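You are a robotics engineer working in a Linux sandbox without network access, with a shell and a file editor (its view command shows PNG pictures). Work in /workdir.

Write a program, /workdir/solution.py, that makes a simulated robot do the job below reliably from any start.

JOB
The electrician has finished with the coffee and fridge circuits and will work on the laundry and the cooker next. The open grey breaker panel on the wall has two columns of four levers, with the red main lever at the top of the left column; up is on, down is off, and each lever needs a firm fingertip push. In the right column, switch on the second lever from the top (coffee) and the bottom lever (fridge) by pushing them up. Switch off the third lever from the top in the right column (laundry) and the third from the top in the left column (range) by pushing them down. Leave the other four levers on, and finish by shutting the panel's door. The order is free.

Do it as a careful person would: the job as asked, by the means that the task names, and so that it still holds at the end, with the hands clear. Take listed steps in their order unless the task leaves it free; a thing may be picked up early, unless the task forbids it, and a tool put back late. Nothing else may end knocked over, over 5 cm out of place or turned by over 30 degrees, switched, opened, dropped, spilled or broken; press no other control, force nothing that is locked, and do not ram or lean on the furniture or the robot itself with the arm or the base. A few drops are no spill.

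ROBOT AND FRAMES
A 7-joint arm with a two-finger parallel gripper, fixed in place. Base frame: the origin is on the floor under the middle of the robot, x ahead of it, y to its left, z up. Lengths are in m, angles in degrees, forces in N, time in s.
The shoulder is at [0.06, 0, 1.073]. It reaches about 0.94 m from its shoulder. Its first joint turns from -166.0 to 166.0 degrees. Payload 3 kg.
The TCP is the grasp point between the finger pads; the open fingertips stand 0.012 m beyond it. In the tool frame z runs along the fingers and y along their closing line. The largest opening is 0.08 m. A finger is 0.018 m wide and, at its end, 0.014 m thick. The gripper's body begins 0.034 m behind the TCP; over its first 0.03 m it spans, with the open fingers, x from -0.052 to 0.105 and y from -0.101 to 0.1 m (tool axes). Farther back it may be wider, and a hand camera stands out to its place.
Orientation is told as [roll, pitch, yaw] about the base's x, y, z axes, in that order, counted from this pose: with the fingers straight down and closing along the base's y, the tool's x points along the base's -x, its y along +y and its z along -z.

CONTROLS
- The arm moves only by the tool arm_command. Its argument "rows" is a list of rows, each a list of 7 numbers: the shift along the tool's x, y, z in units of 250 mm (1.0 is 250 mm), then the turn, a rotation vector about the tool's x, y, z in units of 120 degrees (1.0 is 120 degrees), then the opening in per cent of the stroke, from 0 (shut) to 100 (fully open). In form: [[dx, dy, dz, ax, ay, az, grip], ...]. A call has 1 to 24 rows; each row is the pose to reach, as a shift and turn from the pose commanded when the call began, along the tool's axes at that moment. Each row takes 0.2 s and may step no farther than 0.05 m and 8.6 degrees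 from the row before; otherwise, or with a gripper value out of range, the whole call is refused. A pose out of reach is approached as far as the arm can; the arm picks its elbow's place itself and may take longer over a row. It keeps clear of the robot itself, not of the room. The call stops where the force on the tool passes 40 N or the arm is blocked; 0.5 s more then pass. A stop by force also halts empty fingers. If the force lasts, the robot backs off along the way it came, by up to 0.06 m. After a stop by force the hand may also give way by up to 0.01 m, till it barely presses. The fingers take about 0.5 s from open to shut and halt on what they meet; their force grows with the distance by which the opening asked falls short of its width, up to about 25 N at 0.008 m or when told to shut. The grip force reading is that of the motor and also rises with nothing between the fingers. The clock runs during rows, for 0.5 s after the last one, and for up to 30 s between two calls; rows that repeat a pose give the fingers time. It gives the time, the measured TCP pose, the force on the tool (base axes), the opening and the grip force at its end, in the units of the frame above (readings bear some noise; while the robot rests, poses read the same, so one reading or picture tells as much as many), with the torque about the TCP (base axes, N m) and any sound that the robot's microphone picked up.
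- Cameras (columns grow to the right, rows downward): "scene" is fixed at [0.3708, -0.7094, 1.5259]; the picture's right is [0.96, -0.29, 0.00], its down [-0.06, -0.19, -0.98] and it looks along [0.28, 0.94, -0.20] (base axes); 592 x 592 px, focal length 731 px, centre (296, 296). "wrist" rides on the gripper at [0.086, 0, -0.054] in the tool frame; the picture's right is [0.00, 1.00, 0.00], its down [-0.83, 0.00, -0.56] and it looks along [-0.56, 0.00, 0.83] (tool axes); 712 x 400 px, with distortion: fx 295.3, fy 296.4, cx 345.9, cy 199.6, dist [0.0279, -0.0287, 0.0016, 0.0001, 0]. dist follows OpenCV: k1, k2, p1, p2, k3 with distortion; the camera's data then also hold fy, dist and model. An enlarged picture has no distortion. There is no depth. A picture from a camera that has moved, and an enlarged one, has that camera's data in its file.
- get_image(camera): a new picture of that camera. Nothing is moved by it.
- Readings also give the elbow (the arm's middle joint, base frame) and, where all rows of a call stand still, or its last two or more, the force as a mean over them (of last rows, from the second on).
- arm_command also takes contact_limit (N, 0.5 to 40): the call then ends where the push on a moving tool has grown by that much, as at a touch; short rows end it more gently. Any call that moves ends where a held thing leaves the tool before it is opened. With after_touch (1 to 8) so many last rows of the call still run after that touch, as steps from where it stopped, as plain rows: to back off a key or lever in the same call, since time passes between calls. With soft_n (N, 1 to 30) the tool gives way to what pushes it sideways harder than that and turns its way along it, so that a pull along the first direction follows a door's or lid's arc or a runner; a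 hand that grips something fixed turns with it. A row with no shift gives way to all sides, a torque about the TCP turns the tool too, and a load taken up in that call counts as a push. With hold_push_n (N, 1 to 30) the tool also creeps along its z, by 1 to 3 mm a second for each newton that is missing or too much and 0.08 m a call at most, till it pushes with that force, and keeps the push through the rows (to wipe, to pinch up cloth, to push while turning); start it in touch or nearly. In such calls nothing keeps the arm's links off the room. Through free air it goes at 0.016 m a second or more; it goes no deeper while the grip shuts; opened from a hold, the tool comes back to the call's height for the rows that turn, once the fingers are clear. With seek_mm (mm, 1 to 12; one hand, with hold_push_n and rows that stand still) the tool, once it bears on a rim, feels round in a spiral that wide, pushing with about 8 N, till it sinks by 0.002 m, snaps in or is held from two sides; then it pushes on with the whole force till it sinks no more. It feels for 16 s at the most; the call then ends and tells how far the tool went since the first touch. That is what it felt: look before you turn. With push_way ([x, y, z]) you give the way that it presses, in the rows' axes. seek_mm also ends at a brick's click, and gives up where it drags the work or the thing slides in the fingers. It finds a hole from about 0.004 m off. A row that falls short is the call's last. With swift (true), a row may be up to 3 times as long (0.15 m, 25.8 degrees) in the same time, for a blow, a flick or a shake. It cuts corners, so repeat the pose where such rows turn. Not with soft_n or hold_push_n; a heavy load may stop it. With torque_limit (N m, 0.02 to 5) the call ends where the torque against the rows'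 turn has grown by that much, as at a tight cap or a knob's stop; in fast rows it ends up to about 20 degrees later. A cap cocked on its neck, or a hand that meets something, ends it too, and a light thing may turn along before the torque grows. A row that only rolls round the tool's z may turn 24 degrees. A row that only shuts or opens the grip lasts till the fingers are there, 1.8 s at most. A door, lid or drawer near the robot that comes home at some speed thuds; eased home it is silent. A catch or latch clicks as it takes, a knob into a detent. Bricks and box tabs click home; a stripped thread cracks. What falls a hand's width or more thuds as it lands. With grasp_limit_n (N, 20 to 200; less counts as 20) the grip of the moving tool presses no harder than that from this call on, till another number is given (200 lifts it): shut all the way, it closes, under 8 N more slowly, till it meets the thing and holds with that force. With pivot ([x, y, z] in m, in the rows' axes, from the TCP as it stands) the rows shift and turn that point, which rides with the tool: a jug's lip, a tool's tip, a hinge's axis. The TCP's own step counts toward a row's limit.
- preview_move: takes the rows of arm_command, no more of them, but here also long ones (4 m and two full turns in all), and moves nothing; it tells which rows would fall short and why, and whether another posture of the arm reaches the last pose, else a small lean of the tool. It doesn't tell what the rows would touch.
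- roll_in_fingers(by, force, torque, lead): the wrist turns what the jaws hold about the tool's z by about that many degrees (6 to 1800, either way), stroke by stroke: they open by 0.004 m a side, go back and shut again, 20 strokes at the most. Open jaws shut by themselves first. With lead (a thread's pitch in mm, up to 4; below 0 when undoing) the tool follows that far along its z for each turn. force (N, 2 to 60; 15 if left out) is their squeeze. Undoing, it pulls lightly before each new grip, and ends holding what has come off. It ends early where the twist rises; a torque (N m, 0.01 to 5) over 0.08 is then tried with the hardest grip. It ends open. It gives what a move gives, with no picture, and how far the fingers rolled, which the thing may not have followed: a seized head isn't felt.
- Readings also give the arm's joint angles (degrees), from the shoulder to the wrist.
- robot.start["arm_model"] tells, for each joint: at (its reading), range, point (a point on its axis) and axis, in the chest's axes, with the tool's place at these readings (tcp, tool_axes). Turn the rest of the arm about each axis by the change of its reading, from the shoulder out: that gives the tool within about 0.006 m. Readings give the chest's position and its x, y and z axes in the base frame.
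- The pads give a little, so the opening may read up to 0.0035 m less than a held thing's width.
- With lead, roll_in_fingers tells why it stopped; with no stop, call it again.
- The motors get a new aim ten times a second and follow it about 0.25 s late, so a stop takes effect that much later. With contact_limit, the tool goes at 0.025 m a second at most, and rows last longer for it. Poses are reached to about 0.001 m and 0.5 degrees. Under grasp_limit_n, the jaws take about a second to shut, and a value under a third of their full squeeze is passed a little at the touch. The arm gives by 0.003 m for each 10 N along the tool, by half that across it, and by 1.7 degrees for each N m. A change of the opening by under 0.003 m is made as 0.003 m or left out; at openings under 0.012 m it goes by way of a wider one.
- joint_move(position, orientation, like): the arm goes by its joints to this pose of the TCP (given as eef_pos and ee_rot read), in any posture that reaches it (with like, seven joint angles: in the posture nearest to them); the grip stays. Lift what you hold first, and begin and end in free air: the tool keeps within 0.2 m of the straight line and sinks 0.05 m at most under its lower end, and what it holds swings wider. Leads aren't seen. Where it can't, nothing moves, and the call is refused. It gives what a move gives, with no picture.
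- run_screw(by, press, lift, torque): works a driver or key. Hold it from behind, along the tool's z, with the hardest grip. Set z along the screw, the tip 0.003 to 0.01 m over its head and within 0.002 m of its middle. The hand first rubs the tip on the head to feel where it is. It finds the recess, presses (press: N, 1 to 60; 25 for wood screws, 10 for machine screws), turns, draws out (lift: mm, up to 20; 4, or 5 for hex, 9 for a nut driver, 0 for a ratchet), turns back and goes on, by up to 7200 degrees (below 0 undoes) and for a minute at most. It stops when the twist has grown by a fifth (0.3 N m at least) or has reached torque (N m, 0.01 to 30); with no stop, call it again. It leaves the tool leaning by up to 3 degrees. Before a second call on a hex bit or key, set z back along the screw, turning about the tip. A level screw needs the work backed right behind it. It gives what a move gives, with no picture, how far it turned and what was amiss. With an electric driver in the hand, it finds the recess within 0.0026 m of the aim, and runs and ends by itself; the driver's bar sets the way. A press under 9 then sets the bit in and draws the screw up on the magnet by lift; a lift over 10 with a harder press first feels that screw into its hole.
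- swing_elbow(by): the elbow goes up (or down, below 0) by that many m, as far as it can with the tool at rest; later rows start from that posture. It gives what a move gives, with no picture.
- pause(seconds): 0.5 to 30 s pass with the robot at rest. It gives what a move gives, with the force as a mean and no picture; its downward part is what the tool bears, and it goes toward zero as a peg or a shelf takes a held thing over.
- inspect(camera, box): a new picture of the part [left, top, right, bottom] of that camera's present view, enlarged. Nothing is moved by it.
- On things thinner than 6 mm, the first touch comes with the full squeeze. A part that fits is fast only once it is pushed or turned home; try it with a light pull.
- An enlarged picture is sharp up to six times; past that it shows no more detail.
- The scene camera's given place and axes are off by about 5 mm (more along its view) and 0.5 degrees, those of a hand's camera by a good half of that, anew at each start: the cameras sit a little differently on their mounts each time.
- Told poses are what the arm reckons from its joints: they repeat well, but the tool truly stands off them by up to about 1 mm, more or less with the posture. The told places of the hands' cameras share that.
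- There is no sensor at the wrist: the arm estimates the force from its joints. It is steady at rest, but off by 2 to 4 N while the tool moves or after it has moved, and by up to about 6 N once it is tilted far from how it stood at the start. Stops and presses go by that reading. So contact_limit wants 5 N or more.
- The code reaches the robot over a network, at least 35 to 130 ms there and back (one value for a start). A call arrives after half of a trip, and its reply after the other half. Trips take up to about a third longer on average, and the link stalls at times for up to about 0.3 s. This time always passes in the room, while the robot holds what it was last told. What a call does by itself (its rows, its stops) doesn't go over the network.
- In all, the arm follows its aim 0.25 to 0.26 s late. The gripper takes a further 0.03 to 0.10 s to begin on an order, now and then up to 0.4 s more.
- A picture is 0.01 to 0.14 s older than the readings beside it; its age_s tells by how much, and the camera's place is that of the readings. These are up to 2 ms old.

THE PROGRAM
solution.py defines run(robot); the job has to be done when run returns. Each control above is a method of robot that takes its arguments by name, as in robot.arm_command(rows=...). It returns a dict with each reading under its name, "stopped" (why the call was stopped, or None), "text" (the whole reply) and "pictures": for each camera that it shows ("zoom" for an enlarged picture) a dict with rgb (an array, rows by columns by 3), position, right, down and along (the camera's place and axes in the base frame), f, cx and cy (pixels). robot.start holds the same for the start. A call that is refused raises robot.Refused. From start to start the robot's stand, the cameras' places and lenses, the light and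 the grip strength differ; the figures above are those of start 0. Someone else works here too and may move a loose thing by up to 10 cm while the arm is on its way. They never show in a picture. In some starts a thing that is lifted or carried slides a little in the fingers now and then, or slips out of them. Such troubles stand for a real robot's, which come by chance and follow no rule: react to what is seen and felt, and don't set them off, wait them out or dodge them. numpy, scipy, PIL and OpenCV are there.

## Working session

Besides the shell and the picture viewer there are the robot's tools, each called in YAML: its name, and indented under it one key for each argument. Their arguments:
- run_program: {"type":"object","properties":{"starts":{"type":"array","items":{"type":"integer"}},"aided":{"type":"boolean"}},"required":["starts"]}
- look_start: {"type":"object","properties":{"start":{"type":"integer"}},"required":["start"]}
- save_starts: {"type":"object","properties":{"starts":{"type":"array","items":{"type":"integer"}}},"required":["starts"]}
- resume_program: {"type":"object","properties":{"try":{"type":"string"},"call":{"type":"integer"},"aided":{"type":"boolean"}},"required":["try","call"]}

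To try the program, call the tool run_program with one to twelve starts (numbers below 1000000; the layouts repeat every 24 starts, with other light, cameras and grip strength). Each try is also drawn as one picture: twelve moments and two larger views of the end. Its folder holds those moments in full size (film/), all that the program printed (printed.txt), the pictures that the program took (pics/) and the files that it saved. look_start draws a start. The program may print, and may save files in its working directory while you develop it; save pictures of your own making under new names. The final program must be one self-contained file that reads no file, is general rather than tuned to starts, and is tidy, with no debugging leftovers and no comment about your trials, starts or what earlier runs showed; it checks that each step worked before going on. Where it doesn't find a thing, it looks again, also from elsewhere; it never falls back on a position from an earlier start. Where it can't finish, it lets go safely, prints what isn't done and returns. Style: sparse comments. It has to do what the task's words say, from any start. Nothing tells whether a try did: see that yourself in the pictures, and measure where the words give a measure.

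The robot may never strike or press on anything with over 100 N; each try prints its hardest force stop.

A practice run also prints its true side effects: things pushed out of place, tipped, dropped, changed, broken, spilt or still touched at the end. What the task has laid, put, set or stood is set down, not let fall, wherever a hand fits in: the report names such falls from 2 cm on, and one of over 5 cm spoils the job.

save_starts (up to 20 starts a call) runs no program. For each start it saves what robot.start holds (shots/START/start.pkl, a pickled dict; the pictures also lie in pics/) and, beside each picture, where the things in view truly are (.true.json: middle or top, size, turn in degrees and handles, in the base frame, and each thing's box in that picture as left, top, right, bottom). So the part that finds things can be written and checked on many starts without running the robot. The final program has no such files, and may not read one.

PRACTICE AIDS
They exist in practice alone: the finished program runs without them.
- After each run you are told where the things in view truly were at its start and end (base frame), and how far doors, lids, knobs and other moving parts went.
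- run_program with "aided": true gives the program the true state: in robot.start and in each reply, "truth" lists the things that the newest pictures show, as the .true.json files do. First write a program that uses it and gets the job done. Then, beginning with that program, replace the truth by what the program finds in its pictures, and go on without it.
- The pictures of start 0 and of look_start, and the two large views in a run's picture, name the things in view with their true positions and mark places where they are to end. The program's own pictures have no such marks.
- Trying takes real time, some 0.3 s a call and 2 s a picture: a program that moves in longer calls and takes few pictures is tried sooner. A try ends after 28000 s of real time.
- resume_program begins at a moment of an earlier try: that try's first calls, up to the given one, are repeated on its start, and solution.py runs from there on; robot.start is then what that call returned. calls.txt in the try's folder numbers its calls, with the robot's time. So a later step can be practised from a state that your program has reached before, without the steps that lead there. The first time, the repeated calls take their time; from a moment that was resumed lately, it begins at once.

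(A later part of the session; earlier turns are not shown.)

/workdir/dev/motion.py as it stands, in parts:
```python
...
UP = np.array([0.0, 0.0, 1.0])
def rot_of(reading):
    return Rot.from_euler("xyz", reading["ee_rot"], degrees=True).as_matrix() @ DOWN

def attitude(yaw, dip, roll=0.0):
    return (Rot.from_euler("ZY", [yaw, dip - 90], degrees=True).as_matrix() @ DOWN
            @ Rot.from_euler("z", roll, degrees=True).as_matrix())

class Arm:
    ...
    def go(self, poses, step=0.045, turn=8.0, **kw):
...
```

run_program:
  starts: [1]
  aided: true

```text
start 1: the program ran to its end; ended at 134 s after 120 calls; force stops 0; side effects: none; picture: runs/003_start1/film.png
truly, at the start (base frame, m): coffee breaker middle [0.765, 0.025, 1.378], turned to -25.0 degrees (shut -25.0, open 25.0); fridge breaker middle [0.765, 0.025, 1.178], turned to -25.0 degrees (shut -25.0, open 25.0); laundry breaker middle [0.765, 0.025, 1.292], turned to 25.0 degrees (shut -25.0, open 25.0); range breaker middle [0.765, 0.175, 1.292], turned to 25.0 degrees (shut -25.0, open 25.0); breaker panel door middle [0.594, 0.342, 1.35], turned to 120.0 degrees (shut 0.0, open 120.0); lights breaker middle [0.765, 0.025, 1.492], turned to 25.0 degrees (shut -25.0, open 25.0)
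truly, at the end (base frame, m): breaker panel door middle [0.74, 0.098, 1.35], turned to -0.0 degrees (shut 0.0, open 120.0)
truly, parts that move: coffee breaker turns from -25 (shut) to 25 (open) degrees: -25 at the start, -25 to 22.6 on the way, 22.6 at the end; fridge breaker turns from -25 (shut) to 25 (open) degrees: -25 at the start, -25 to 25 on the way, 25 at the end; laundry breaker turns from -25 (shut) to 25 (open) degrees: 25 at the start, -25 to 25 on the way, -25 at the end; range breaker turns from -25 (shut) to 25 (open) degrees: 25 at the start, -5.2 to 25 on the way, -5.2 at the end; breaker panel door turns from 0 (shut) to 120 (open) degrees: 120 at the start, -0 to 120 on the way, -0 at the end; lights breaker turns from -25 (shut) to 25 (open) degrees: 25 at the start, 25 to 25 on the way, 25 at the end; counter breaker turns from -25 (shut) to 25 (open) degrees: 25 at the start, 25 to 25 on the way, 25 at the end; main breaker turns from -25 (shut) to 25 (open) degrees: 25 at the start, 25 to 25 on the way, 25 at the end
0.1764, 1.4545] [0.3, -0.4, -1.0] [-1.0, -44.0, 25.3, 120.4, -32.6, 55.8, 56.5] 68.3 None []
door 60 116.5 [ 0.0003 -0.0002 -0.0006] [0.4663, 0.1273, 1.4545] [-1.7, 1.1, -1.5] [1.0, -44.4, 17.3, 124.3, -32.8, 48.2, 50.5] 58.9 None []
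door 50 117.9 [ 0.0002  0.0002 -0.0008] [0.4947, 0.083, 1.4543] [-2.8, 0.6, -2.4] [2.7, -42.2, 9.9, 125.5, -32.6, 41.2, 44.0] 48.5 None []
door 40 119.3 [ 0.0004  0.0002 -0.0012] [0.5307, 0.0442, 1.4539] [-3.1, -0.7, -1.5] [4.2, -37.7, 3.2, 124.1, -31.7, 35.1, 37.5] 37.0 None []
door 30 120.9 [ 0.0003 -0.0001 -0.0002] [0.5727, 0.012, 1.4549] [-1.7, -1.0, -2.1] [6.9, -31.5, -3.4, 120.7, -29.1, 29.0, 30.3] 27.8 None []
door 20 122.3 [ 0.0001  0.0001 -0.0002] [0.6196, -0.0117, 1.4549] [-1.3, -1.5, -1.8] [11.9, -24.0, -10.6, 114.9, -23.2, 25.5, 20.8] 18.6 None []
door 10 123.7 [-0.0004  0.0005 -0.0001] [0.6695, -0.0265, 1.455] [-2.5, -1.2, -0.5] [17.6, -15.8, -17.8, 107.5, -13.9, 23.0, 10.2] 8.4 None []
door 5 124.7 [ 0.0005 -0.0002 -0.0009] [0.6964, -0.0314, 1.4542] [-3.0, 0.2, -1.6] [20.3, -11.1, -21.1, 103.0, -7.7, 22.5, 4.3] 3.4 None []
door 3 125.4 [ 0.0002  0.0003 -0.0002] [0.7066, -0.0319, 1.4549] [-3.4, -1.5, -1.5] [21.5, -9.1, -22.6, 100.9, -4.1, 22.6, 0.8] -0.0 None ['heard: click']
door 2 126.4 [ 0.0002 -0.0004 -0.001 ] [0.7118, -0.0329, 1.4541] [-2.2, -1.1, -1.0] [21.7, -8.2, -23.0, 100.1, -3.1, 22.5, 0.1] -0.0 None []
door 1.5 127.2 [ 0.0007 -0.     -0.0005] [0.7149, -0.0327, 1.4546] [-2.6, -1.3, -2.9] [22.1, -7.6, -23.4, 99.4, -1.6, 22.6, -1.4] -0.0 None []
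door 1 128.0 [ 0.0001  0.0003 -0.0005] [0.717, -0.0325, 1.4546] [-2.5, -0.7, -1.1] [22.2, -7.2, -23.5, 99.0, -1.3, 22.7, -1.6] -0.0 None []
door 0.5 128.7 [ 0.0008  0.0005 -0.0006] [0.7203, -0.0324, 1.4545] [-2.5, -2.7, -2.1] [22.2, -6.6, -23.7, 98.3, -0.7, 22.8, -2.0] -0.0 None []
door 0 129.5 [-0.    -0.    -0.001] [0.7221, -0.033, 1.4541] [-2.5, -0.4, -0.8] [22.6, -6.2, -24.1, 98.0, 0.8, 22.8, -3.5] -0.0 None []
door -0.5 130.3 [-0.0026  0.     -0.0011] [0.7221, -0.033, 1.454] [-12.8, 0.7, -4.2] [22.6, -6.1, -24.1, 97.8, 1.0, 22.9, -3.7] -0.0 None []
door -1 131.1 [-0.0052  0.     -0.0011] [0.7221, -0.033, 1.454] [-20.1, 1.0, -6.7] [22.6, -6.0, -24.1, 97.7, 1.1, 23.0, -3.8] -0.0 None []
off 132.3 [-0.      0.0002 -0.0017] [0.6261, -0.0328, 1.4534] [-1.0, -0.6, -0.5] [19.9, -24.1, -19.5, 115.0, -12.9, 22.9, 5.7] -0.0 None []
look1 134.3 [ 0.0001 -0.     -0.0007] [0.4001, -0.0, 1.3993] [-0.4, -0.8, -0.9] [12.7, -63.3, -6.5, 141.9, -16.3, 46.0, 12.2] -0.0 None []
```

```bash
cd /workdir/runs/003_start1; cat printed.txt | cut -c1-220 | head -92; ls pics
```

```text
look1 2.2 [ 0.0004 -0.0006  0.0003] [0.4004, -0.0006, 1.4003] [-2.2, -0.6, -1.6] [1.7, -62.8, -1.0, 142.2, -2.0, 44.4, 1.3] None None []
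pre coffee breaker 4.2 [-0.0004  0.0004  0.0006] [0.6884, 0.027, 1.3577] [-2.2, -1.3, -2.1] [-35.2, -14.9, 32.3, 120.3, -21.9, 3.3, 30.9] -25.0 None []
in 7.3 [ 0.0002  0.0003 -0.    ] [0.751, 0.0269, 1.3571] [-4.2, -1.7, -2.7] [-48.9, -1.5, 47.3, 105.7, -44.3, 8.0, 47.4] -25.0 None []
h -0.026 8.6 [ 0.0001  0.0003 -0.0012] [0.7509, 0.0269, 1.3619] [-4.8, -0.3, -8.2] [-48.5, -1.7, 47.1, 105.4, -42.3, 8.4, 45.4] -25.0 None ['mean force: [-4.74, -0.86, -7.11]']
h -0.024 9.8 [ 0.0001  0.0003 -0.0032] [0.7509, 0.0269, 1.3619] [-6.2, -0.3, -12.7] [-48.4, -1.7, 47.0, 105.4, -41.8, 8.6, 44.9] -25.0 None ['mean force: [-6.23, -0.32, -12.8]']
h -0.022 11.0 [ 0.0001  0.0003 -0.0051] [0.7509, 0.0269, 1.362] [-7.6, 0.0, -17.1] [-48.3, -1.7, 47.0, 105.4, -41.2, 8.7, 44.3] -24.9 None ['mean force: [-7.62, -0.02, -17.07]']
h -0.020 12.2 [ 0.0001  0.0003 -0.0071] [0.7509, 0.0269, 1.362] [-8.9, 0.5, -21.4] [-48.2, -1.8, 46.9, 105.4, -40.6, 8.9, 43.8] -24.9 None ['mean force: [-8.95, 0.47, -21.38]']
h -0.018 13.4 [-0.      0.0003 -0.009 ] [0.7508, 0.0269, 1.3621] [-10.3, 0.8, -25.4] [-48.1, -1.8, 46.8, 105.5, -40.0, 9.1, 43.2] -24.8 None ['mean force: [-10.29, 0.81, -25.46]']
h -0.016 14.5 [-0.001   0.0002 -0.0091] [0.7498, 0.0268, 1.364] [-11.8, 1.3, -27.5] [-48.0, -2.1, 46.7, 105.5, -39.1, 9.1, 42.4] -20.2 None ['mean force: [-12.06, 1.23, -27.52]']
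h -0.014 15.7 [-0.0027  0.0001 -0.007 ] [0.7481, 0.0267, 1.3681] [-15.0, 1.3, -24.6] [-47.8, -2.6, 46.5, 105.6, -37.8, 9.1, 41.4] -11.7 None ['mean force: [-15.07, 1.3, -24.93]']
h -0.012 16.9 [-0.0033  0.0001 -0.0071] [0.7475, 0.0267, 1.37] [-20.1, 1.0, -23.7] [-47.8, -2.7, 46.4, 105.5, -37.4, 9.2, 41.1] -7.3 None ['mean force: [-20.07, 1.03, -23.79]']
h -0.010 18.1 [-0.0039  0.0003 -0.0056] [0.7469, 0.0269, 1.3735] [-19.2, -2.0, -21.3] [-47.6, -3.0, 46.3, 105.4, -36.4, 9.3, 40.3] -0.1 None ['mean force: [-19.27, -2.07, -21.43]']
h -0.008 19.3 [-0.004   0.0003 -0.0035] [0.7468, 0.0269, 1.3776] [-18.6, 0.7, -20.5] [-47.4, -3.0, 46.2, 105.0, -35.6, 9.5, 39.5] 8.8 None ['mean force: [-18.88, 0.66, -20.41]']
h -0.006 20.4 [-0.0035  0.     -0.0025] [0.7473, 0.0266, 1.3806] [-16.5, 0.5, -17.5] [-47.3, -2.9, 46.2, 104.6, -35.2, 9.8, 39.0] 14.9 None ['mean force: [-16.56, 0.51, -17.51]']
h -0.004 21.6 [-0.0032  0.0001 -0.0025] [0.7476, 0.0267, 1.3826] [-15.1, -0.8, -16.0] [-47.2, -2.8, 46.1, 104.3, -34.9, 10.1, 38.7] 18.8 None ['mean force: [-14.68, -0.66, -16.13]']
h -0.002 22.8 [-0.0031  0.     -0.0037] [0.7477, 0.0266, 1.3834] [-15.7, -1.7, -18.1] [-47.0, -2.8, 46.1, 104.2, -34.2, 10.4, 38.0] 20.4 None ['mean force: [-15.69, -1.57, -18.12]']
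h -0.000 24.0 [-0.0031  0.0001 -0.0052] [0.7477, 0.0267, 1.3839] [-17.5, -1.5, -21.0] [-46.9, -2.8, 46.0, 104.1, -33.4, 10.9, 37.2] 21.4 None ['mean force: [-17.43, -1.5, -20.95]']
h 0.002 25.2 [-0.003   0.0003 -0.0069] [0.7478, 0.0269, 1.3842] [-19.3, -1.2, -25.0] [-46.8, -2.8, 46.0, 103.9, -33.3, 11.1, 37.1] 22.6 None ['mean force: [-19.17, -1.16, -24.76]']
out 26.5 [-0.     -0.0003  0.0009] [0.6888, 0.0263, 1.38] [-2.5, -1.7, -1.4] [-35.7, -15.3, 33.2, 118.1, -15.4, 5.2, 24.8] 22.6 None []
pre laundry breaker 27.4 [-0.0001  0.      0.0001] [0.6887, 0.0266, 1.3212] [-2.8, -1.2, -0.5] [-47.0, -16.0, 42.8, 124.7, -21.8, -3.1, 32.8] 25.0 None []
in 30.5 [-0.      0.      0.0001] [0.7508, 0.0266, 1.3212] [-3.2, -0.5, -1.8] [-89.1, -8.6, 84.2, 111.2, -33.6, -0.2, 42.6] 25.0 None []
h -0.026 31.8 [-0.0001  0.      0.0001] [0.7507, 0.0266, 1.3152] [-3.1, -0.7, -0.7] [-90.6, -9.3, 85.3, 111.9, -33.4, -1.3, 43.0] 25.0 None ['mean force: [-3.19, -0.87, -0.6]']
h -0.024 33.0 [-0.0001  0.      0.0005] [0.7507, 0.0266, 1.3136] [-2.6, -1.2, 0.5] [-90.9, -9.4, 85.5, 112.1, -33.4, -1.5, 43.1] 25.0 None ['mean force: [-2.73, -1.2, 0.46]']
h -0.022 34.1 [-0.0003 -0.0002  0.0012] [0.7505, 0.0264, 1.3123] [-2.7, -1.5, 2.3] [-91.3, -9.7, 85.8, 112.3, -33.3, -1.9, 43.2] 25.0 None ['mean force: [-2.73, -1.63, 2.2]']
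h -0.020 35.3 [-0.0004 -0.0002  0.0031] [0.7504, 0.0264, 1.3122] [-1.8, -2.0, 8.2] [-91.6, -9.9, 86.0, 112.3, -33.2, -2.3, 43.3] 25.0 None ['mean force: [-1.92, -2.01, 8.12]']
h -0.018 36.5 [-0.0007  0.0001  0.0044] [0.7501, 0.0267, 1.3115] [-2.5, -2.7, 13.3] [-91.7, -10.1, 85.9, 112.5, -33.2, -2.6, 43.4] 23.6 None ['mean force: [-2.6, -2.65, 13.16]']
h -0.016 37.7 [-0.0006 -0.0003  0.0054] [0.7502, 0.0263, 1.3105] [-4.1, -1.8, 13.7] [-92.2, -10.3, 86.3, 112.6, -33.1, -2.7, 43.4] 21.3 None ['mean force: [-4.37, -1.82, 13.94]']
h -0.014 38.9 [-0.0008 -0.0003  0.0056] [0.75, 0.0263, 1.3087] [-5.8, 0.0, 13.9] [-92.7, -10.5, 86.8, 112.8, -33.0, -3.2, 43.6] 17.7 None ['mean force: [-5.93, 0.02, 14.03]']
h -0.012 40.1 [-0.0007 -0.0003  0.0059] [0.7501, 0.0263, 1.307] [-6.5, 0.0, 14.2] [-93.0, -10.7, 86.9, 113.0, -33.0, -3.5, 43.7] 14.1 None ['mean force: [-6.73, 0.01, 14.25]']
h -0.010 41.2 [-0.0011 -0.0004  0.0056] [0.7497, 0.0262, 1.3047] [-7.2, -2.3, 14.2] [-93.2, -11.1, 87.0, 113.3, -32.8, -3.8, 43.8] 7.9 None ['mean force: [-7.34, -2.09, 14.44]']
h -0.008 42.4 [-0.0012 -0.0004  0.0057] [0.7496, 0.0262, 1.3028] [-7.4, -2.4, 13.6] [-93.4, -11.3, 87.2, 113.5, -32.8, -4.1, 43.9] 3.2 None ['mean force: [-7.49, -2.3, 13.43]']
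h -0.006 43.6 [-0.0015 -0.0004  0.0055] [0.7493, 0.0262, 1.3006] [-8.9, -0.3, 13.7] [-93.5, -11.5, 87.2, 113.8, -32.7, -4.4, 44.0] -2.6 None ['mean force: [-9.12, -0.52, 13.81]']
h -0.004 44.8 [-0.0017 -0.0004  0.0052] [0.7491, 0.0262, 1.2983] [-10.4, -0.4, 13.3] [-94.1, -11.5, 87.7, 113.9, -32.6, -4.6, 44.0] -8.6 None ['mean force: [-9.92, -0.62, 13.23]']
h -0.002 46.0 [-0.0017 -0.0004  0.0047] [0.7491, 0.0262, 1.2958] [-6.1, -2.0, 13.0] [-94.4, -11.9, 87.9, 114.2, -32.5, -5.1, 44.2] -15.0 None ['mean force: [-6.12, -1.82, 13.01]']
h -0.000 47.1 [-0.0013 -0.0002  0.0048] [0.7495, 0.0264, 1.2939] [-5.9, -2.4, 12.7] [-95.0, -12.2, 88.4, 114.4, -32.3, -5.5, 44.3] -20.1 None ['mean force: [-6.07, -2.26, 12.79]']
h 0.002 48.5 [-0.0008 -0.0004  0.005 ] [0.75, 0.0262, 1.2921] [-3.6, -1.6, 12.1] [-95.7, -12.5, 88.9, 114.5, -32.2, -5.9, 44.4] -25.0 None ['mean force: [-3.58, -1.64, 12.04]']
out 49.8 [ 0.0005 -0.0006  0.0003] [0.6893, 0.026, 1.2994] [-1.1, -0.3, -1.7] [-52.5, -15.9, 46.7, 126.0, -29.8, -6.0, 40.9] -25.0 None []
pre fridge breaker 51.4 [ 0.0003 -0.0001 -0.0005] [0.6895, 0.0264, 1.1576] [-2.8, -1.4, -1.8] [-89.0, -22.1, 82.6, 135.1, -24.6, -20.0, 43.7] -25.0 None []
in 54.4 [-0.0004 -0.0006  0.0002] [0.7508, 0.0259, 1.1583] [-2.5, -1.0, -2.8] [-114.0, -22.1, 106.7, 122.6, -25.6, -16.6, 44.7] -25.0 None []
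h -0.026 55.7 [ 0.0001 -0.0001 -0.0019] [0.7513, 0.0264, 1.1622] [-3.1, -1.2, -9.9] [-113.8, -21.5, 106.6, 122.3, -25.9, -15.8, 44.4] -25.0 None ['mean force: [-2.64, -1.31, -8.21]']
h -0.024 56.9 [-0.0001 -0.0002 -0.0036] [0.7511, 0.0263, 1.1625] [-4.8, -1.3, -15.9] [-113.7, -21.3, 106.5, 122.3, -26.0, -15.6, 44.3] -24.3 None ['mean force: [-4.69, -1.27, -15.82]']
h -0.022 58.1 [-0.0008 -0.     -0.0045] [0.7504, 0.0265, 1.1636] [-6.3, -1.4, -16.5] [-113.3, -21.2, 106.1, 122.4, -26.0, -15.4, 44.2] -21.6 None ['mean force: [-6.34, -1.32, -16.47]']
h -0.020 59.3 [-0.0017 -0.0001 -0.0047] [0.7495, 0.0264, 1.1654] [-9.2, 0.3, -17.9] [-112.8, -20.9, 105.7, 122.5, -26.1, -15.2, 44.0] -17.4 None ['mean force: [-9.35, 0.24, -18.1]']
h -0.018 60.4 [-0.0027 -0.0001 -0.0041] [0.7485, 0.0264, 1.168] [-15.2, -0.4, -17.9] [-112.1, -20.6, 105.0, 122.6, -26.1, -15.0, 43.9] -11.7 None ['mean force: [-15.08, -0.45, -18.24]']
h -0.016 61.6 [-0.0035  0.0001 -0.0036] [0.7477, 0.0266, 1.1705] [-17.7, -1.4, -17.6] [-111.6, -20.2, 104.6, 122.6, -26.2, -14.8, 43.8] -6.3 None ['mean force: [-17.88, -1.32, -17.79]']
h -0.014 62.8 [-0.0034 -0.0001 -0.0028] [0.7478, 0.0264, 1.1733] [-18.8, -1.9, -14.1] [-111.3, -19.9, 104.4, 122.5, -26.2, -14.6, 43.7] -0.0 None ['mean force: [-18.89, -2.27, -14.4]']
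h -0.012 64.0 [-0.0037 -0.     -0.0024] [0.7475, 0.0265, 1.1757] [-20.1, -1.8, -12.7] [-111.0, -19.7, 104.1, 122.4, -26.2, -14.4, 43.6] 4.9 None ['mean force: [-20.45, -1.86, -13.06]']
h -0.010 65.2 [-0.0037 -0.     -0.0016] [0.7475, 0.0265, 1.1785] [-21.8, -1.9, -13.0] [-110.6, -19.4, 103.7, 122.2, -26.3, -14.1, 43.5] 10.7 None ['mean force: [-21.74, -1.86, -12.98]']
h -0.008 66.4 [-0.0036  0.0001 -0.0013] [0.7476, 0.0266, 1.1808] [-20.3, -1.7, -10.5] [-110.4, -19.2, 103.6, 122.1, -26.4, -13.8, 43.4] 15.4 None ['mean force: [-20.25, -1.63, -10.52]']
h -0.006 67.6 [-0.0032  0.0001 -0.001 ] [0.748, 0.0266, 1.1831] [-18.7, 0.7, -9.8] [-110.4, -18.8, 103.6, 121.9, -26.5, -13.5, 43.2] 20.1 None ['mean force: [-18.8, 0.58, -9.97]']
h -0.004 68.8 [-0.0027 -0.     -0.001 ] [0.7485, 0.0265, 1.1851] [-14.9, 0.7, -11.2] [-110.3, -18.5, 103.5, 121.7, -26.6, -13.1, 43.1] 24.2 None ['mean force: [-14.62, 0.83, -11.13]']
h -0.002 70.0 [-0.0026 -0.     -0.0026] [0.7486, 0.0265, 1.1855] [-15.4, 0.6, -14.5] [-110.3, -18.3, 103.6, 121.6, -26.8, -12.7, 43.0] 25.0 None ['mean force: [-15.38, 0.65, -14.25]']
h -0.000 71.1 [-0.0026 -0.     -0.0046] [0.7486, 0.0265, 1.1855] [-15.7, 0.6, -18.9] [-110.2, -18.1, 103.6, 121.6, -26.9, -12.5, 42.8] 25.0 None ['mean force: [-15.64, 0.65, -18.91]']
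h 0.002 72.3 [-0.0026 -0.     -0.0066] [0.7486, 0.0265, 1.1855] [-15.7, 0.6, -23.2] [-110.1, -17.9, 103.6, 121.5, -27.0, -12.1, 42.7] 25.0 None ['mean force: [-15.74, 0.59, -23.18]']
out 73.8 [0.0008 0.0001 0.0002] [0.69, 0.0266, 1.1803] [-0.6, -1.2, -0.3] [-82.6, -19.6, 76.6, 133.9, -25.0, -16.7, 42.0] 25.0 None []
pre range breaker 75.7 [ 0.001  -0.0008 -0.001 ] [0.6901, 0.1713, 1.3201] [-1.7, -2.1, -2.9] [19.2, -6.6, -6.0, 121.3, -13.6, -4.8, 12.5] 25.0 None []
in 78.7 [ 0.0008 -0.0001 -0.0008] [0.7519, 0.172, 1.3203] [-3.9, -0.3, -0.8] [25.9, 3.9, -10.1, 108.9, 15.5, -2.8, -14.4] 25.0 None []
h -0.026 80.0 [ 0.0007  0.     -0.0004] [0.7518, 0.1721, 1.3147] [-2.6, -1.1, -0.4] [25.2, 4.0, -9.1, 109.4, 17.0, -3.6, -15.9] 25.0 None ['mean force: [-2.7, -1.05, -0.63]']
h -0.024 81.2 [ 0.0006  0.     -0.0003] [0.7517, 0.1721, 1.3128] [-3.0, -2.0, -0.8] [24.9, 4.1, -8.7, 109.5, 17.6, -3.8, -16.4] 25.0 None ['mean force: [-2.93, -2.01, -0.83]']
h -0.022 82.4 [0.0004 0.     0.0012] [0.7515, 0.1721, 1.3123] [-3.0, -1.4, 2.1] [24.5, 4.2, -8.2, 109.6, 18.3, -4.1, -17.1] 25.0 None ['mean force: [-2.98, -1.36, 2.14]']
h -0.020 83.6 [ 0.0003 -0.0002  0.003 ] [0.7514, 0.1719, 1.3121] [-1.9, -1.5, 4.1] [24.3, 4.2, -7.8, 109.7, 18.9, -4.4, -17.5] 25.0 None ['mean force: [-1.94, -1.54, 4.05]']
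h -0.018 84.8 [ 0.0002 -0.0002  0.0048] [0.7513, 0.1719, 1.3119] [0.1, -1.6, 7.5] [23.8, 4.2, -7.1, 109.7, 19.7, -4.8, -18.4] 24.9 None ['mean force: [0.16, -1.67, 7.54]']
h -0.016 86.0 [ 0.0002 -0.0002  0.0068] [0.7513, 0.1719, 1.3119] [1.1, -0.7, 10.6] [23.3, 4.3, -6.5, 109.7, 20.6, -5.1, -19.1] 24.9 None ['mean force: [1.11, -0.7, 10.55]']
h -0.014 87.1 [ 0.0001 -0.0002  0.0087] [0.7512, 0.1719, 1.3118] [2.2, -0.6, 13.4] [22.7, 4.3, -5.7, 109.8, 21.4, -5.4, -19.9] 24.8 None ['mean force: [2.29, -0.63, 13.4]']
h -0.012 88.3 [-0.0006 -0.0001  0.0096] [0.7505, 0.172, 1.3107] [0.0, 2.4, 16.5] [21.8, 4.3, -4.6, 109.9, 22.6, -5.7, -21.1] 22.4 None ['mean force: [-0.02, 1.74, 16.41]']
h -0.010 89.5 [-0.0015  0.      0.0101] [0.7496, 0.1721, 1.3092] [-1.6, -0.3, 17.2] [27.4, 4.5, -9.5, 109.5, 28.8, -5.6, -26.7] 19.2 None ['mean force: [-1.15, -0.17, 16.98]']
h -0.008 90.7 [-0.0017  0.0001  0.0113] [0.7494, 0.1722, 1.3084] [-1.7, 0.7, 18.3] [26.8, 4.5, -8.8, 109.5, 29.6, -5.9, -27.5] 17.4 None ['mean force: [-1.71, 0.53, 18.46]']
h -0.006 91.9 [-0.0022  0.      0.012 ] [0.7489, 0.1721, 1.3071] [-2.6, -0.1, 19.2] [26.2, 4.4, -7.9, 109.7, 30.4, -6.1, -28.3] 13.8 None ['mean force: [-2.63, -0.18, 19.21]']
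h -0.004 93.1 [-0.0031  0.0001  0.0115] [0.748, 0.1722, 1.3046] [-5.7, -1.1, 18.2] [24.8, 4.4, -6.2, 109.9, 32.0, -6.3, -30.0] 8.2 None ['mean force: [-5.53, -1.14, 18.39]']
h -0.002 94.3 [-0.0033 -0.0001  0.0126] [0.7478, 0.172, 1.3037] [-8.8, -0.9, 17.9] [24.3, 4.5, -5.5, 109.9, 32.6, -6.5, -30.6] 5.7 None ['mean force: [-8.38, -1.25, 17.77]']
h -0.000 95.6 [-0.0041  0.0001  0.0123] [0.747, 0.1722, 1.3014] [-10.1, 0.1, 18.2] [23.4, 4.5, -4.4, 110.1, 33.6, -6.7, -31.7] 0.3 None ['mean force: [-9.91, -0.03, 18.22]']
h 0.002 96.8 [-0.0043  0.0001  0.012 ] [0.7468, 0.1722, 1.2991] [-8.9, 0.2, 16.9] [22.4, 4.6, -3.3, 110.2, 34.5, -7.0, -32.7] -5.0 None ['mean force: [-8.9, 0.1, 16.99]']
out 98.6 [ 0.0006  0.0004 -0.0007] [0.6897, 0.1725, 1.2984] [-2.4, -2.5, -2.0] [11.2, -5.6, 3.0, 123.8, -5.4, -8.3, 5.5] -5.2 None []
back 100.7 [ 0.0002 -0.0004 -0.0006] [0.4502, 0.1416, 1.4494] [-3.9, -1.9, -1.5] [1.2, -50.2, 14.5, 132.3, -8.1, 33.9, 21.3] 120.0 None []
(100, 0.38, 0, -10) 102.3 [ 0.0006 -0.0002 -0.0005] [0.3527, 0.3297, 1.4546] [-1.4, 0.1, -2.1] [3.0, -45.4, 38.3, 114.1, -24.5, 60.6, 57.0] 120.0 None []
(120, 0.38, 0, -30) 103.9 [ 0.0015  0.0001 -0.001 ] [0.4, 0.4575, 1.4541] [-0.9, -0.6, -1.9] [-48.6, -30.9, 91.7, 69.9, -31.9, 91.2, 72.4] 120.0 None []
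(120, 0.38, 0.045, -30) 104.8 [ 0.0009 -0.0001 -0.0014] [0.4219, 0.4963, 1.4537] [-1.0, -0.4, -1.6] [-67.8, -38.7, 100.9, 53.2, -23.4, 94.2, 67.5] 120.0 None []
in 106.0 [ 0.0007 -0.0004 -0.0011] [0.4953, 0.4535, 1.454] [-0.9, -0.4, -1.5] [-70.3, -34.6, 100.2, 60.5, -25.4, 85.0, 66.7] 120.0 None []
door 120 107.4 [ 0.0009 -0.0003 -0.0004] [0.48, 0.4268, 1.4547] [0.2, 0.5, -0.7] [-57.0, -29.5, 92.5, 71.3, -31.1, 82.7, 69.6] 117.8 None []
door 115 108.4 [ 0.0007  0.0004 -0.0009] [0.4668, 0.4052, 1.4542] [-2.7, -1.2, -0.7] [-45.4, -25.5, 85.4, 78.2, -36.2, 82.5, 72.2] 112.9 None []
door 110 109.5 [ 0.001   0.     -0.0003] [0.4562, 0.3815, 1.4548] [-0.4, -0.5, -2.8] [-33.3, -24.6, 74.6, 84.5, -38.1, 81.5, 73.1] 107.4 None []
door 100 110.9 [ 0.0007  0.0001 -0.0005] [0.4402, 0.3326, 1.4546] [-2.1, 0.7, -0.9] [-17.8, -30.0, 56.3, 95.8, -35.8, 76.6, 70.9] 98.2 None []
door 90 112.3 [ 0.0001  0.0006 -0.0005] [0.4327, 0.282, 1.4546] [-0.6, -0.4, -2.2] [-10.5, -35.9, 44.9, 104.8, -33.7, 71.6, 67.5] 88.9 None []
door 80 113.7 [ 0.0003  0.0001 -0.0003] [0.4348, 0.2284, 1.4548] [0.1, -1.4, -1.9] [-4.6, -41.0, 34.2, 113.8, -32.7, 63.5, 62.3] 78.9 None []
door 70 115.1 [ 0.0004 -0.0001 -0.0006] [0.4462, 0.1764, 1.4545] [0.3, -0.4, -1.0] [-1.0, -44.0, 25.3, 120.4, -32.6, 55.8, 56.5] 68.3 None []
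door 60 116.5 [ 0.0003 -0.0002 -0.0006] [0.4663, 0.1273, 1.4545] [-1.7, 1.1, -1.5] [1.0, -44.4, 17.3, 124.3, -32.8, 48.2, 50.5] 58.9 None []
door 50 117.9 [ 0.0002  0.0002 -0.0008] [0.4947, 0.083, 1.4543] [-2.8, 0.6, -2.4] [2.7, -42.2, 9.9, 125.5, -32.6, 41.2, 44.0] 48.5 None []
door 40 119.3 [ 0.0004  0.0002 -0.0012] [0.5307, 0.0442, 1.4539] [-3.1, -0.7, -1.5] [4.2, -37.7, 3.2, 124.1, -31.7, 35.1, 37.5] 37.0 None []
door 30 120.9 [ 0.0003 -0.0001 -0.0002] [0.5727, 0.012, 1.4549] [-1.7, -1.0, -2.1] [6.9, -31.5, -3.4, 120.7, -29.1, 29.0, 30.3] 27.8 None []
door 20 122.3 [ 0.0001  0.0001 -0.0002] [0.6196, -0.0117, 1.4549] [-1.3, -1.5, -1.8] [11.9, -24.0, -10.6, 114.9, -23.2, 25.5, 20.8] 18.6 None []
door 10 123.7 [-0.0004  0.0005 -0.0001] [0.6695, -0.0265, 1.455] [-2.5, -1.2, -0.5] [17.6, -15.8, -17.8, 107.5, -13.9, 23.0, 10.2] 8.4 None []
door 5 124.7 [ 0.0005 -0.0002 -0.0009] [0.6964, -0.0314, 1.4542] [-3.0, 0.2, -1.6] [20.3, -11.1, -21.1, 103.0, -7.7, 22.5, 4.3] 3.4 None []
000_scene.json
000_scene.png
000_wrist.json
000_wrist.png
002_wrist.json
002_wrist.png
006_scene.json
006_scene.png
025_scene.json
025_scene.png
030_scene.json
030_scene.png
049_scene.json
049_scene.png
054_scene.json
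054_scene.png
073_scene.json
073_scene.png
078_scene.json
078_scene.png
097_scene.json
097_scene.png
104_wrist.json
104_wrist.png
105_scene.json
105_scene.png
107_wrist.json
107_wrist.png
108_scene.json
108_scene.png
115_scene.json
115_scene.png
122_scene.json
122_scene.png
128_scene.json
128_scene.png
139_wrist.json
139_wrist.png
140_scene.json
140_scene.png
```

View /workdir/runs/003_start1/film.png

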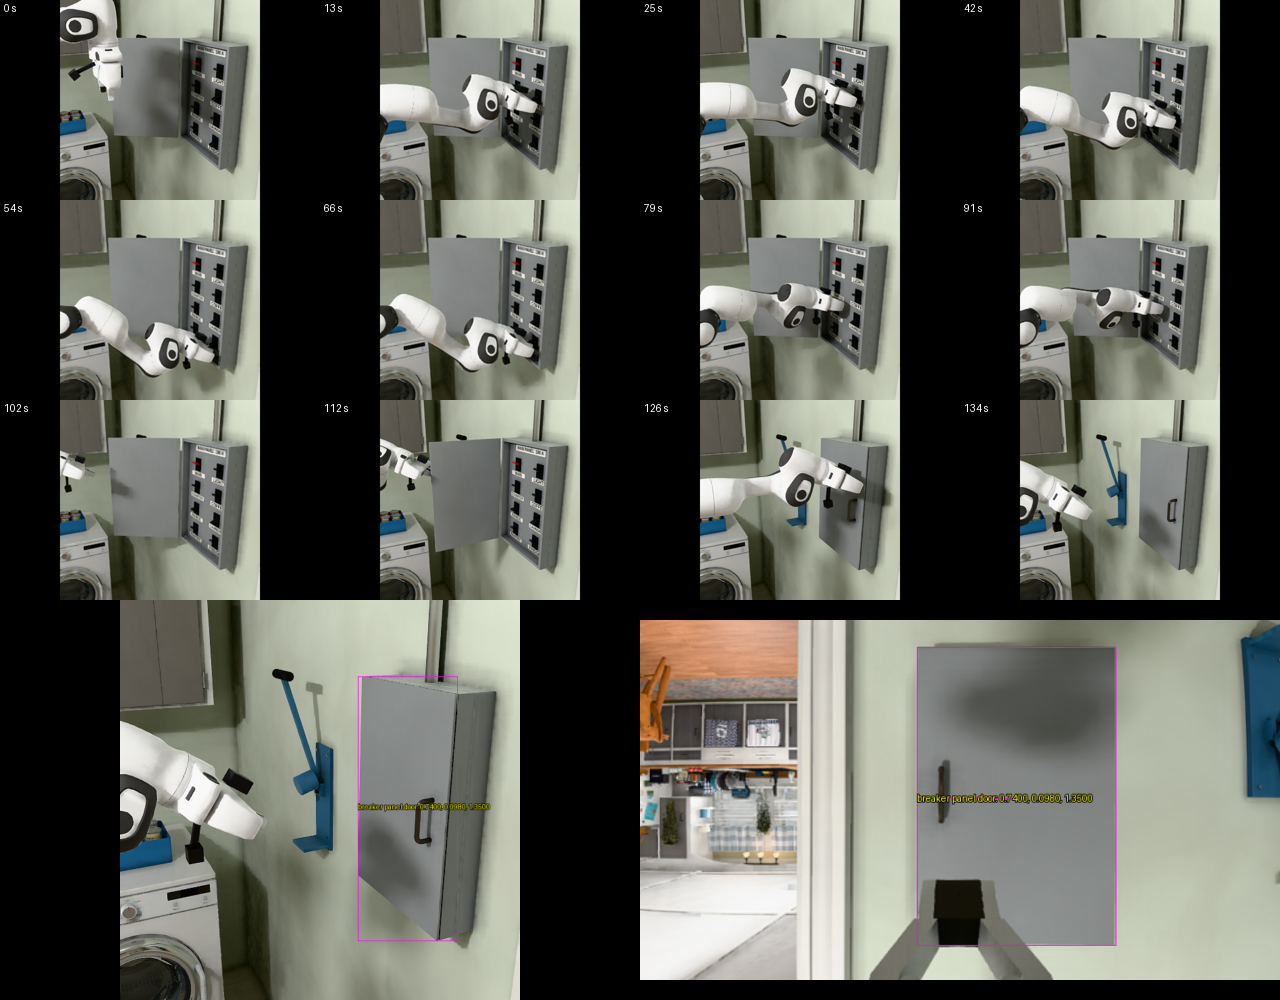

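```bash
cd /workdir; cat dev/motion.py > solution.py; cat >> solution.py <<'EOF'

import pickle
CAM = np.array([0.086, 0, -0.054])
def run(robot):
    np.set_printoptions(precision=4, suppress=True, linewidth=200)
    a = Arm(robot)
    T = {t["name"]: t for t in robot.start["truth"]}
    C = np.array(T["laundry breaker"]["pivot"]) + [0, 0.075, 0.05]
    data = []
    def now(name):
        return {t["name"]: t for t in a.last["truth"]}.get(name, {}).get("now")
    def snap(tag, cam="wrist"):
        r = robot.get_image(camera=cam)
        data.append((tag, r["pictures"][cam], a.last["eef_pos"], a.last["ee_rot"], r["truth"]))
        print(tag, a.last["joint angles"], a.last["stopped"], (np.array(a.last["eef_pos"]) - a.p).round(4))
    def at(tip, R):
        return (np.array(tip) - 0.012 * R[:, 2], R)
    def eye(c, yaw, dip):
        R = attitude(yaw, dip)
        a.go([(np.array(c) - R @ CAM, R)] * 3)
    def tip():
        return np.array(a.last["eef_pos"]) + 0.012 * rot_of(a.last)[:, 2]
    data.append(("start", robot.start["pictures"]["scene"], None, None, robot.start["truth"]))
    eye([0.31, 0, 1.37], 0, 27); snap("A")
    eye(C + [-0.33, 0.04, 0], -5, 34); snap("B")
    eye(C + [-0.31, -0.29, 0], 43, 34); snap("C")
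    a.grip = 0
    n = np.array([-1.0, 0, 0])
    for name, s, yaw, dip in (("coffee breaker", 1, -8, 29), ("fridge breaker", 1, -8, 29), ("laundry breaker", -1, -8, 18), ("range breaker", -1, 15, 18)):
        P = np.array(T[name]["pivot"]); R = attitude(yaw, dip); d = s * UP
        u0, h = (0.017, -0.042) if s > 0 else (0.018, -0.033)
        def pt(out, h): return at(P + out * n + h * d, R)
        a.go([pt(0.08, h)])
        a.go([pt(u0, h)], contact_limit=10)
        robot.get_image(camera="scene") if now(name) is None else None
        h += 0.003; a.go([pt(u0, h)] * 3)
        f0 = np.array(a.last["force"]); u = u0; prev = (tip() - P) @ d
        print(name, a.last["joint angles"], f0)
        for k in range(25):
            h += 0.003
            ok = a.go([pt(u, h)] * 3)
            f = np.array(a.last["force"]) - f0; m = tip() - P
            print("  cmd %.1f %.1f  meas %.1f %.1f  F out %.1f along %.1f |%.1f| ang %s rot %.1f" % (u * 1e3, h * 1e3, m @ n * 1e3, m @ d * 1e3, f @ n, -f @ d, np.linalg.norm(a.last["force"]), now(name), np.degrees(Rot.from_matrix(R.T @ rot_of(a.last)).magnitude())), a.last["stopped"] or "", "click" if "heard" in a.last["text"] else "")
            if not ok or (m @ d > -0.015 and m @ d - prev < 0.001) or m @ d > 0.012: break
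            prev = m @ d
            u = np.clip(u + 0.00015 * (f @ n), u0, u0 + 0.006)
        a.go([pt(u, m @ d - 0.005), pt(0.08, m @ d - 0.005)])
    a.grip = 100
    a.go([at(C + [-0.2, -0.05, 0.03], attitude(15, 30))])
    eye(C + [-0.31, -0.29, 0], 43, 34); snap("C2")
    eye(C + [-0.42, -0.15, 0.02], 45, 34); snap("D"); snap("Ds", "scene")
    a.grip = 0
    h = np.array(T["breaker panel door"]["pivot"]); h[2] = 1.46
    def dp(th, r, n, yaw, dip=25):
        t = np.radians(th)
        return at(h + r * np.array([-np.sin(t), -np.cos(t), 0]) + n * np.array([-np.cos(t), np.sin(t), 0]), attitude(yaw, dip))
    a.go([dp(90, .39, 0, 0), dp(105, .38, 0, -15), dp(120, .38, 0, -30), dp(120, .38, .045, -30), dp(120, .295, .045, -30)])
    print(a.last["joint angles"], a.last["stopped"])
    a.go([dp(th, .295, np.interp(th, [0, 90], [0.004, 0.014]), np.interp(th, [0, 90], [0, -30])) for th in range(122, 4, -3)], step=0.02)
    print(a.last["joint angles"], a.last["stopped"])
    a.go([dp(0, .295, -0.006, 0)], step=0.002, contact_limit=10); print(a.last["text"], tip())
    a.go([dp(0, .295, 0.12, 0)])
    eye(C + [-0.42, -0.15, 0.02], 25, 34); snap("E"); snap("Es", "scene")
    pickle.dump((C, data), open("data.pkl", "wb"))
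EOF
```

```text
(no output)
```

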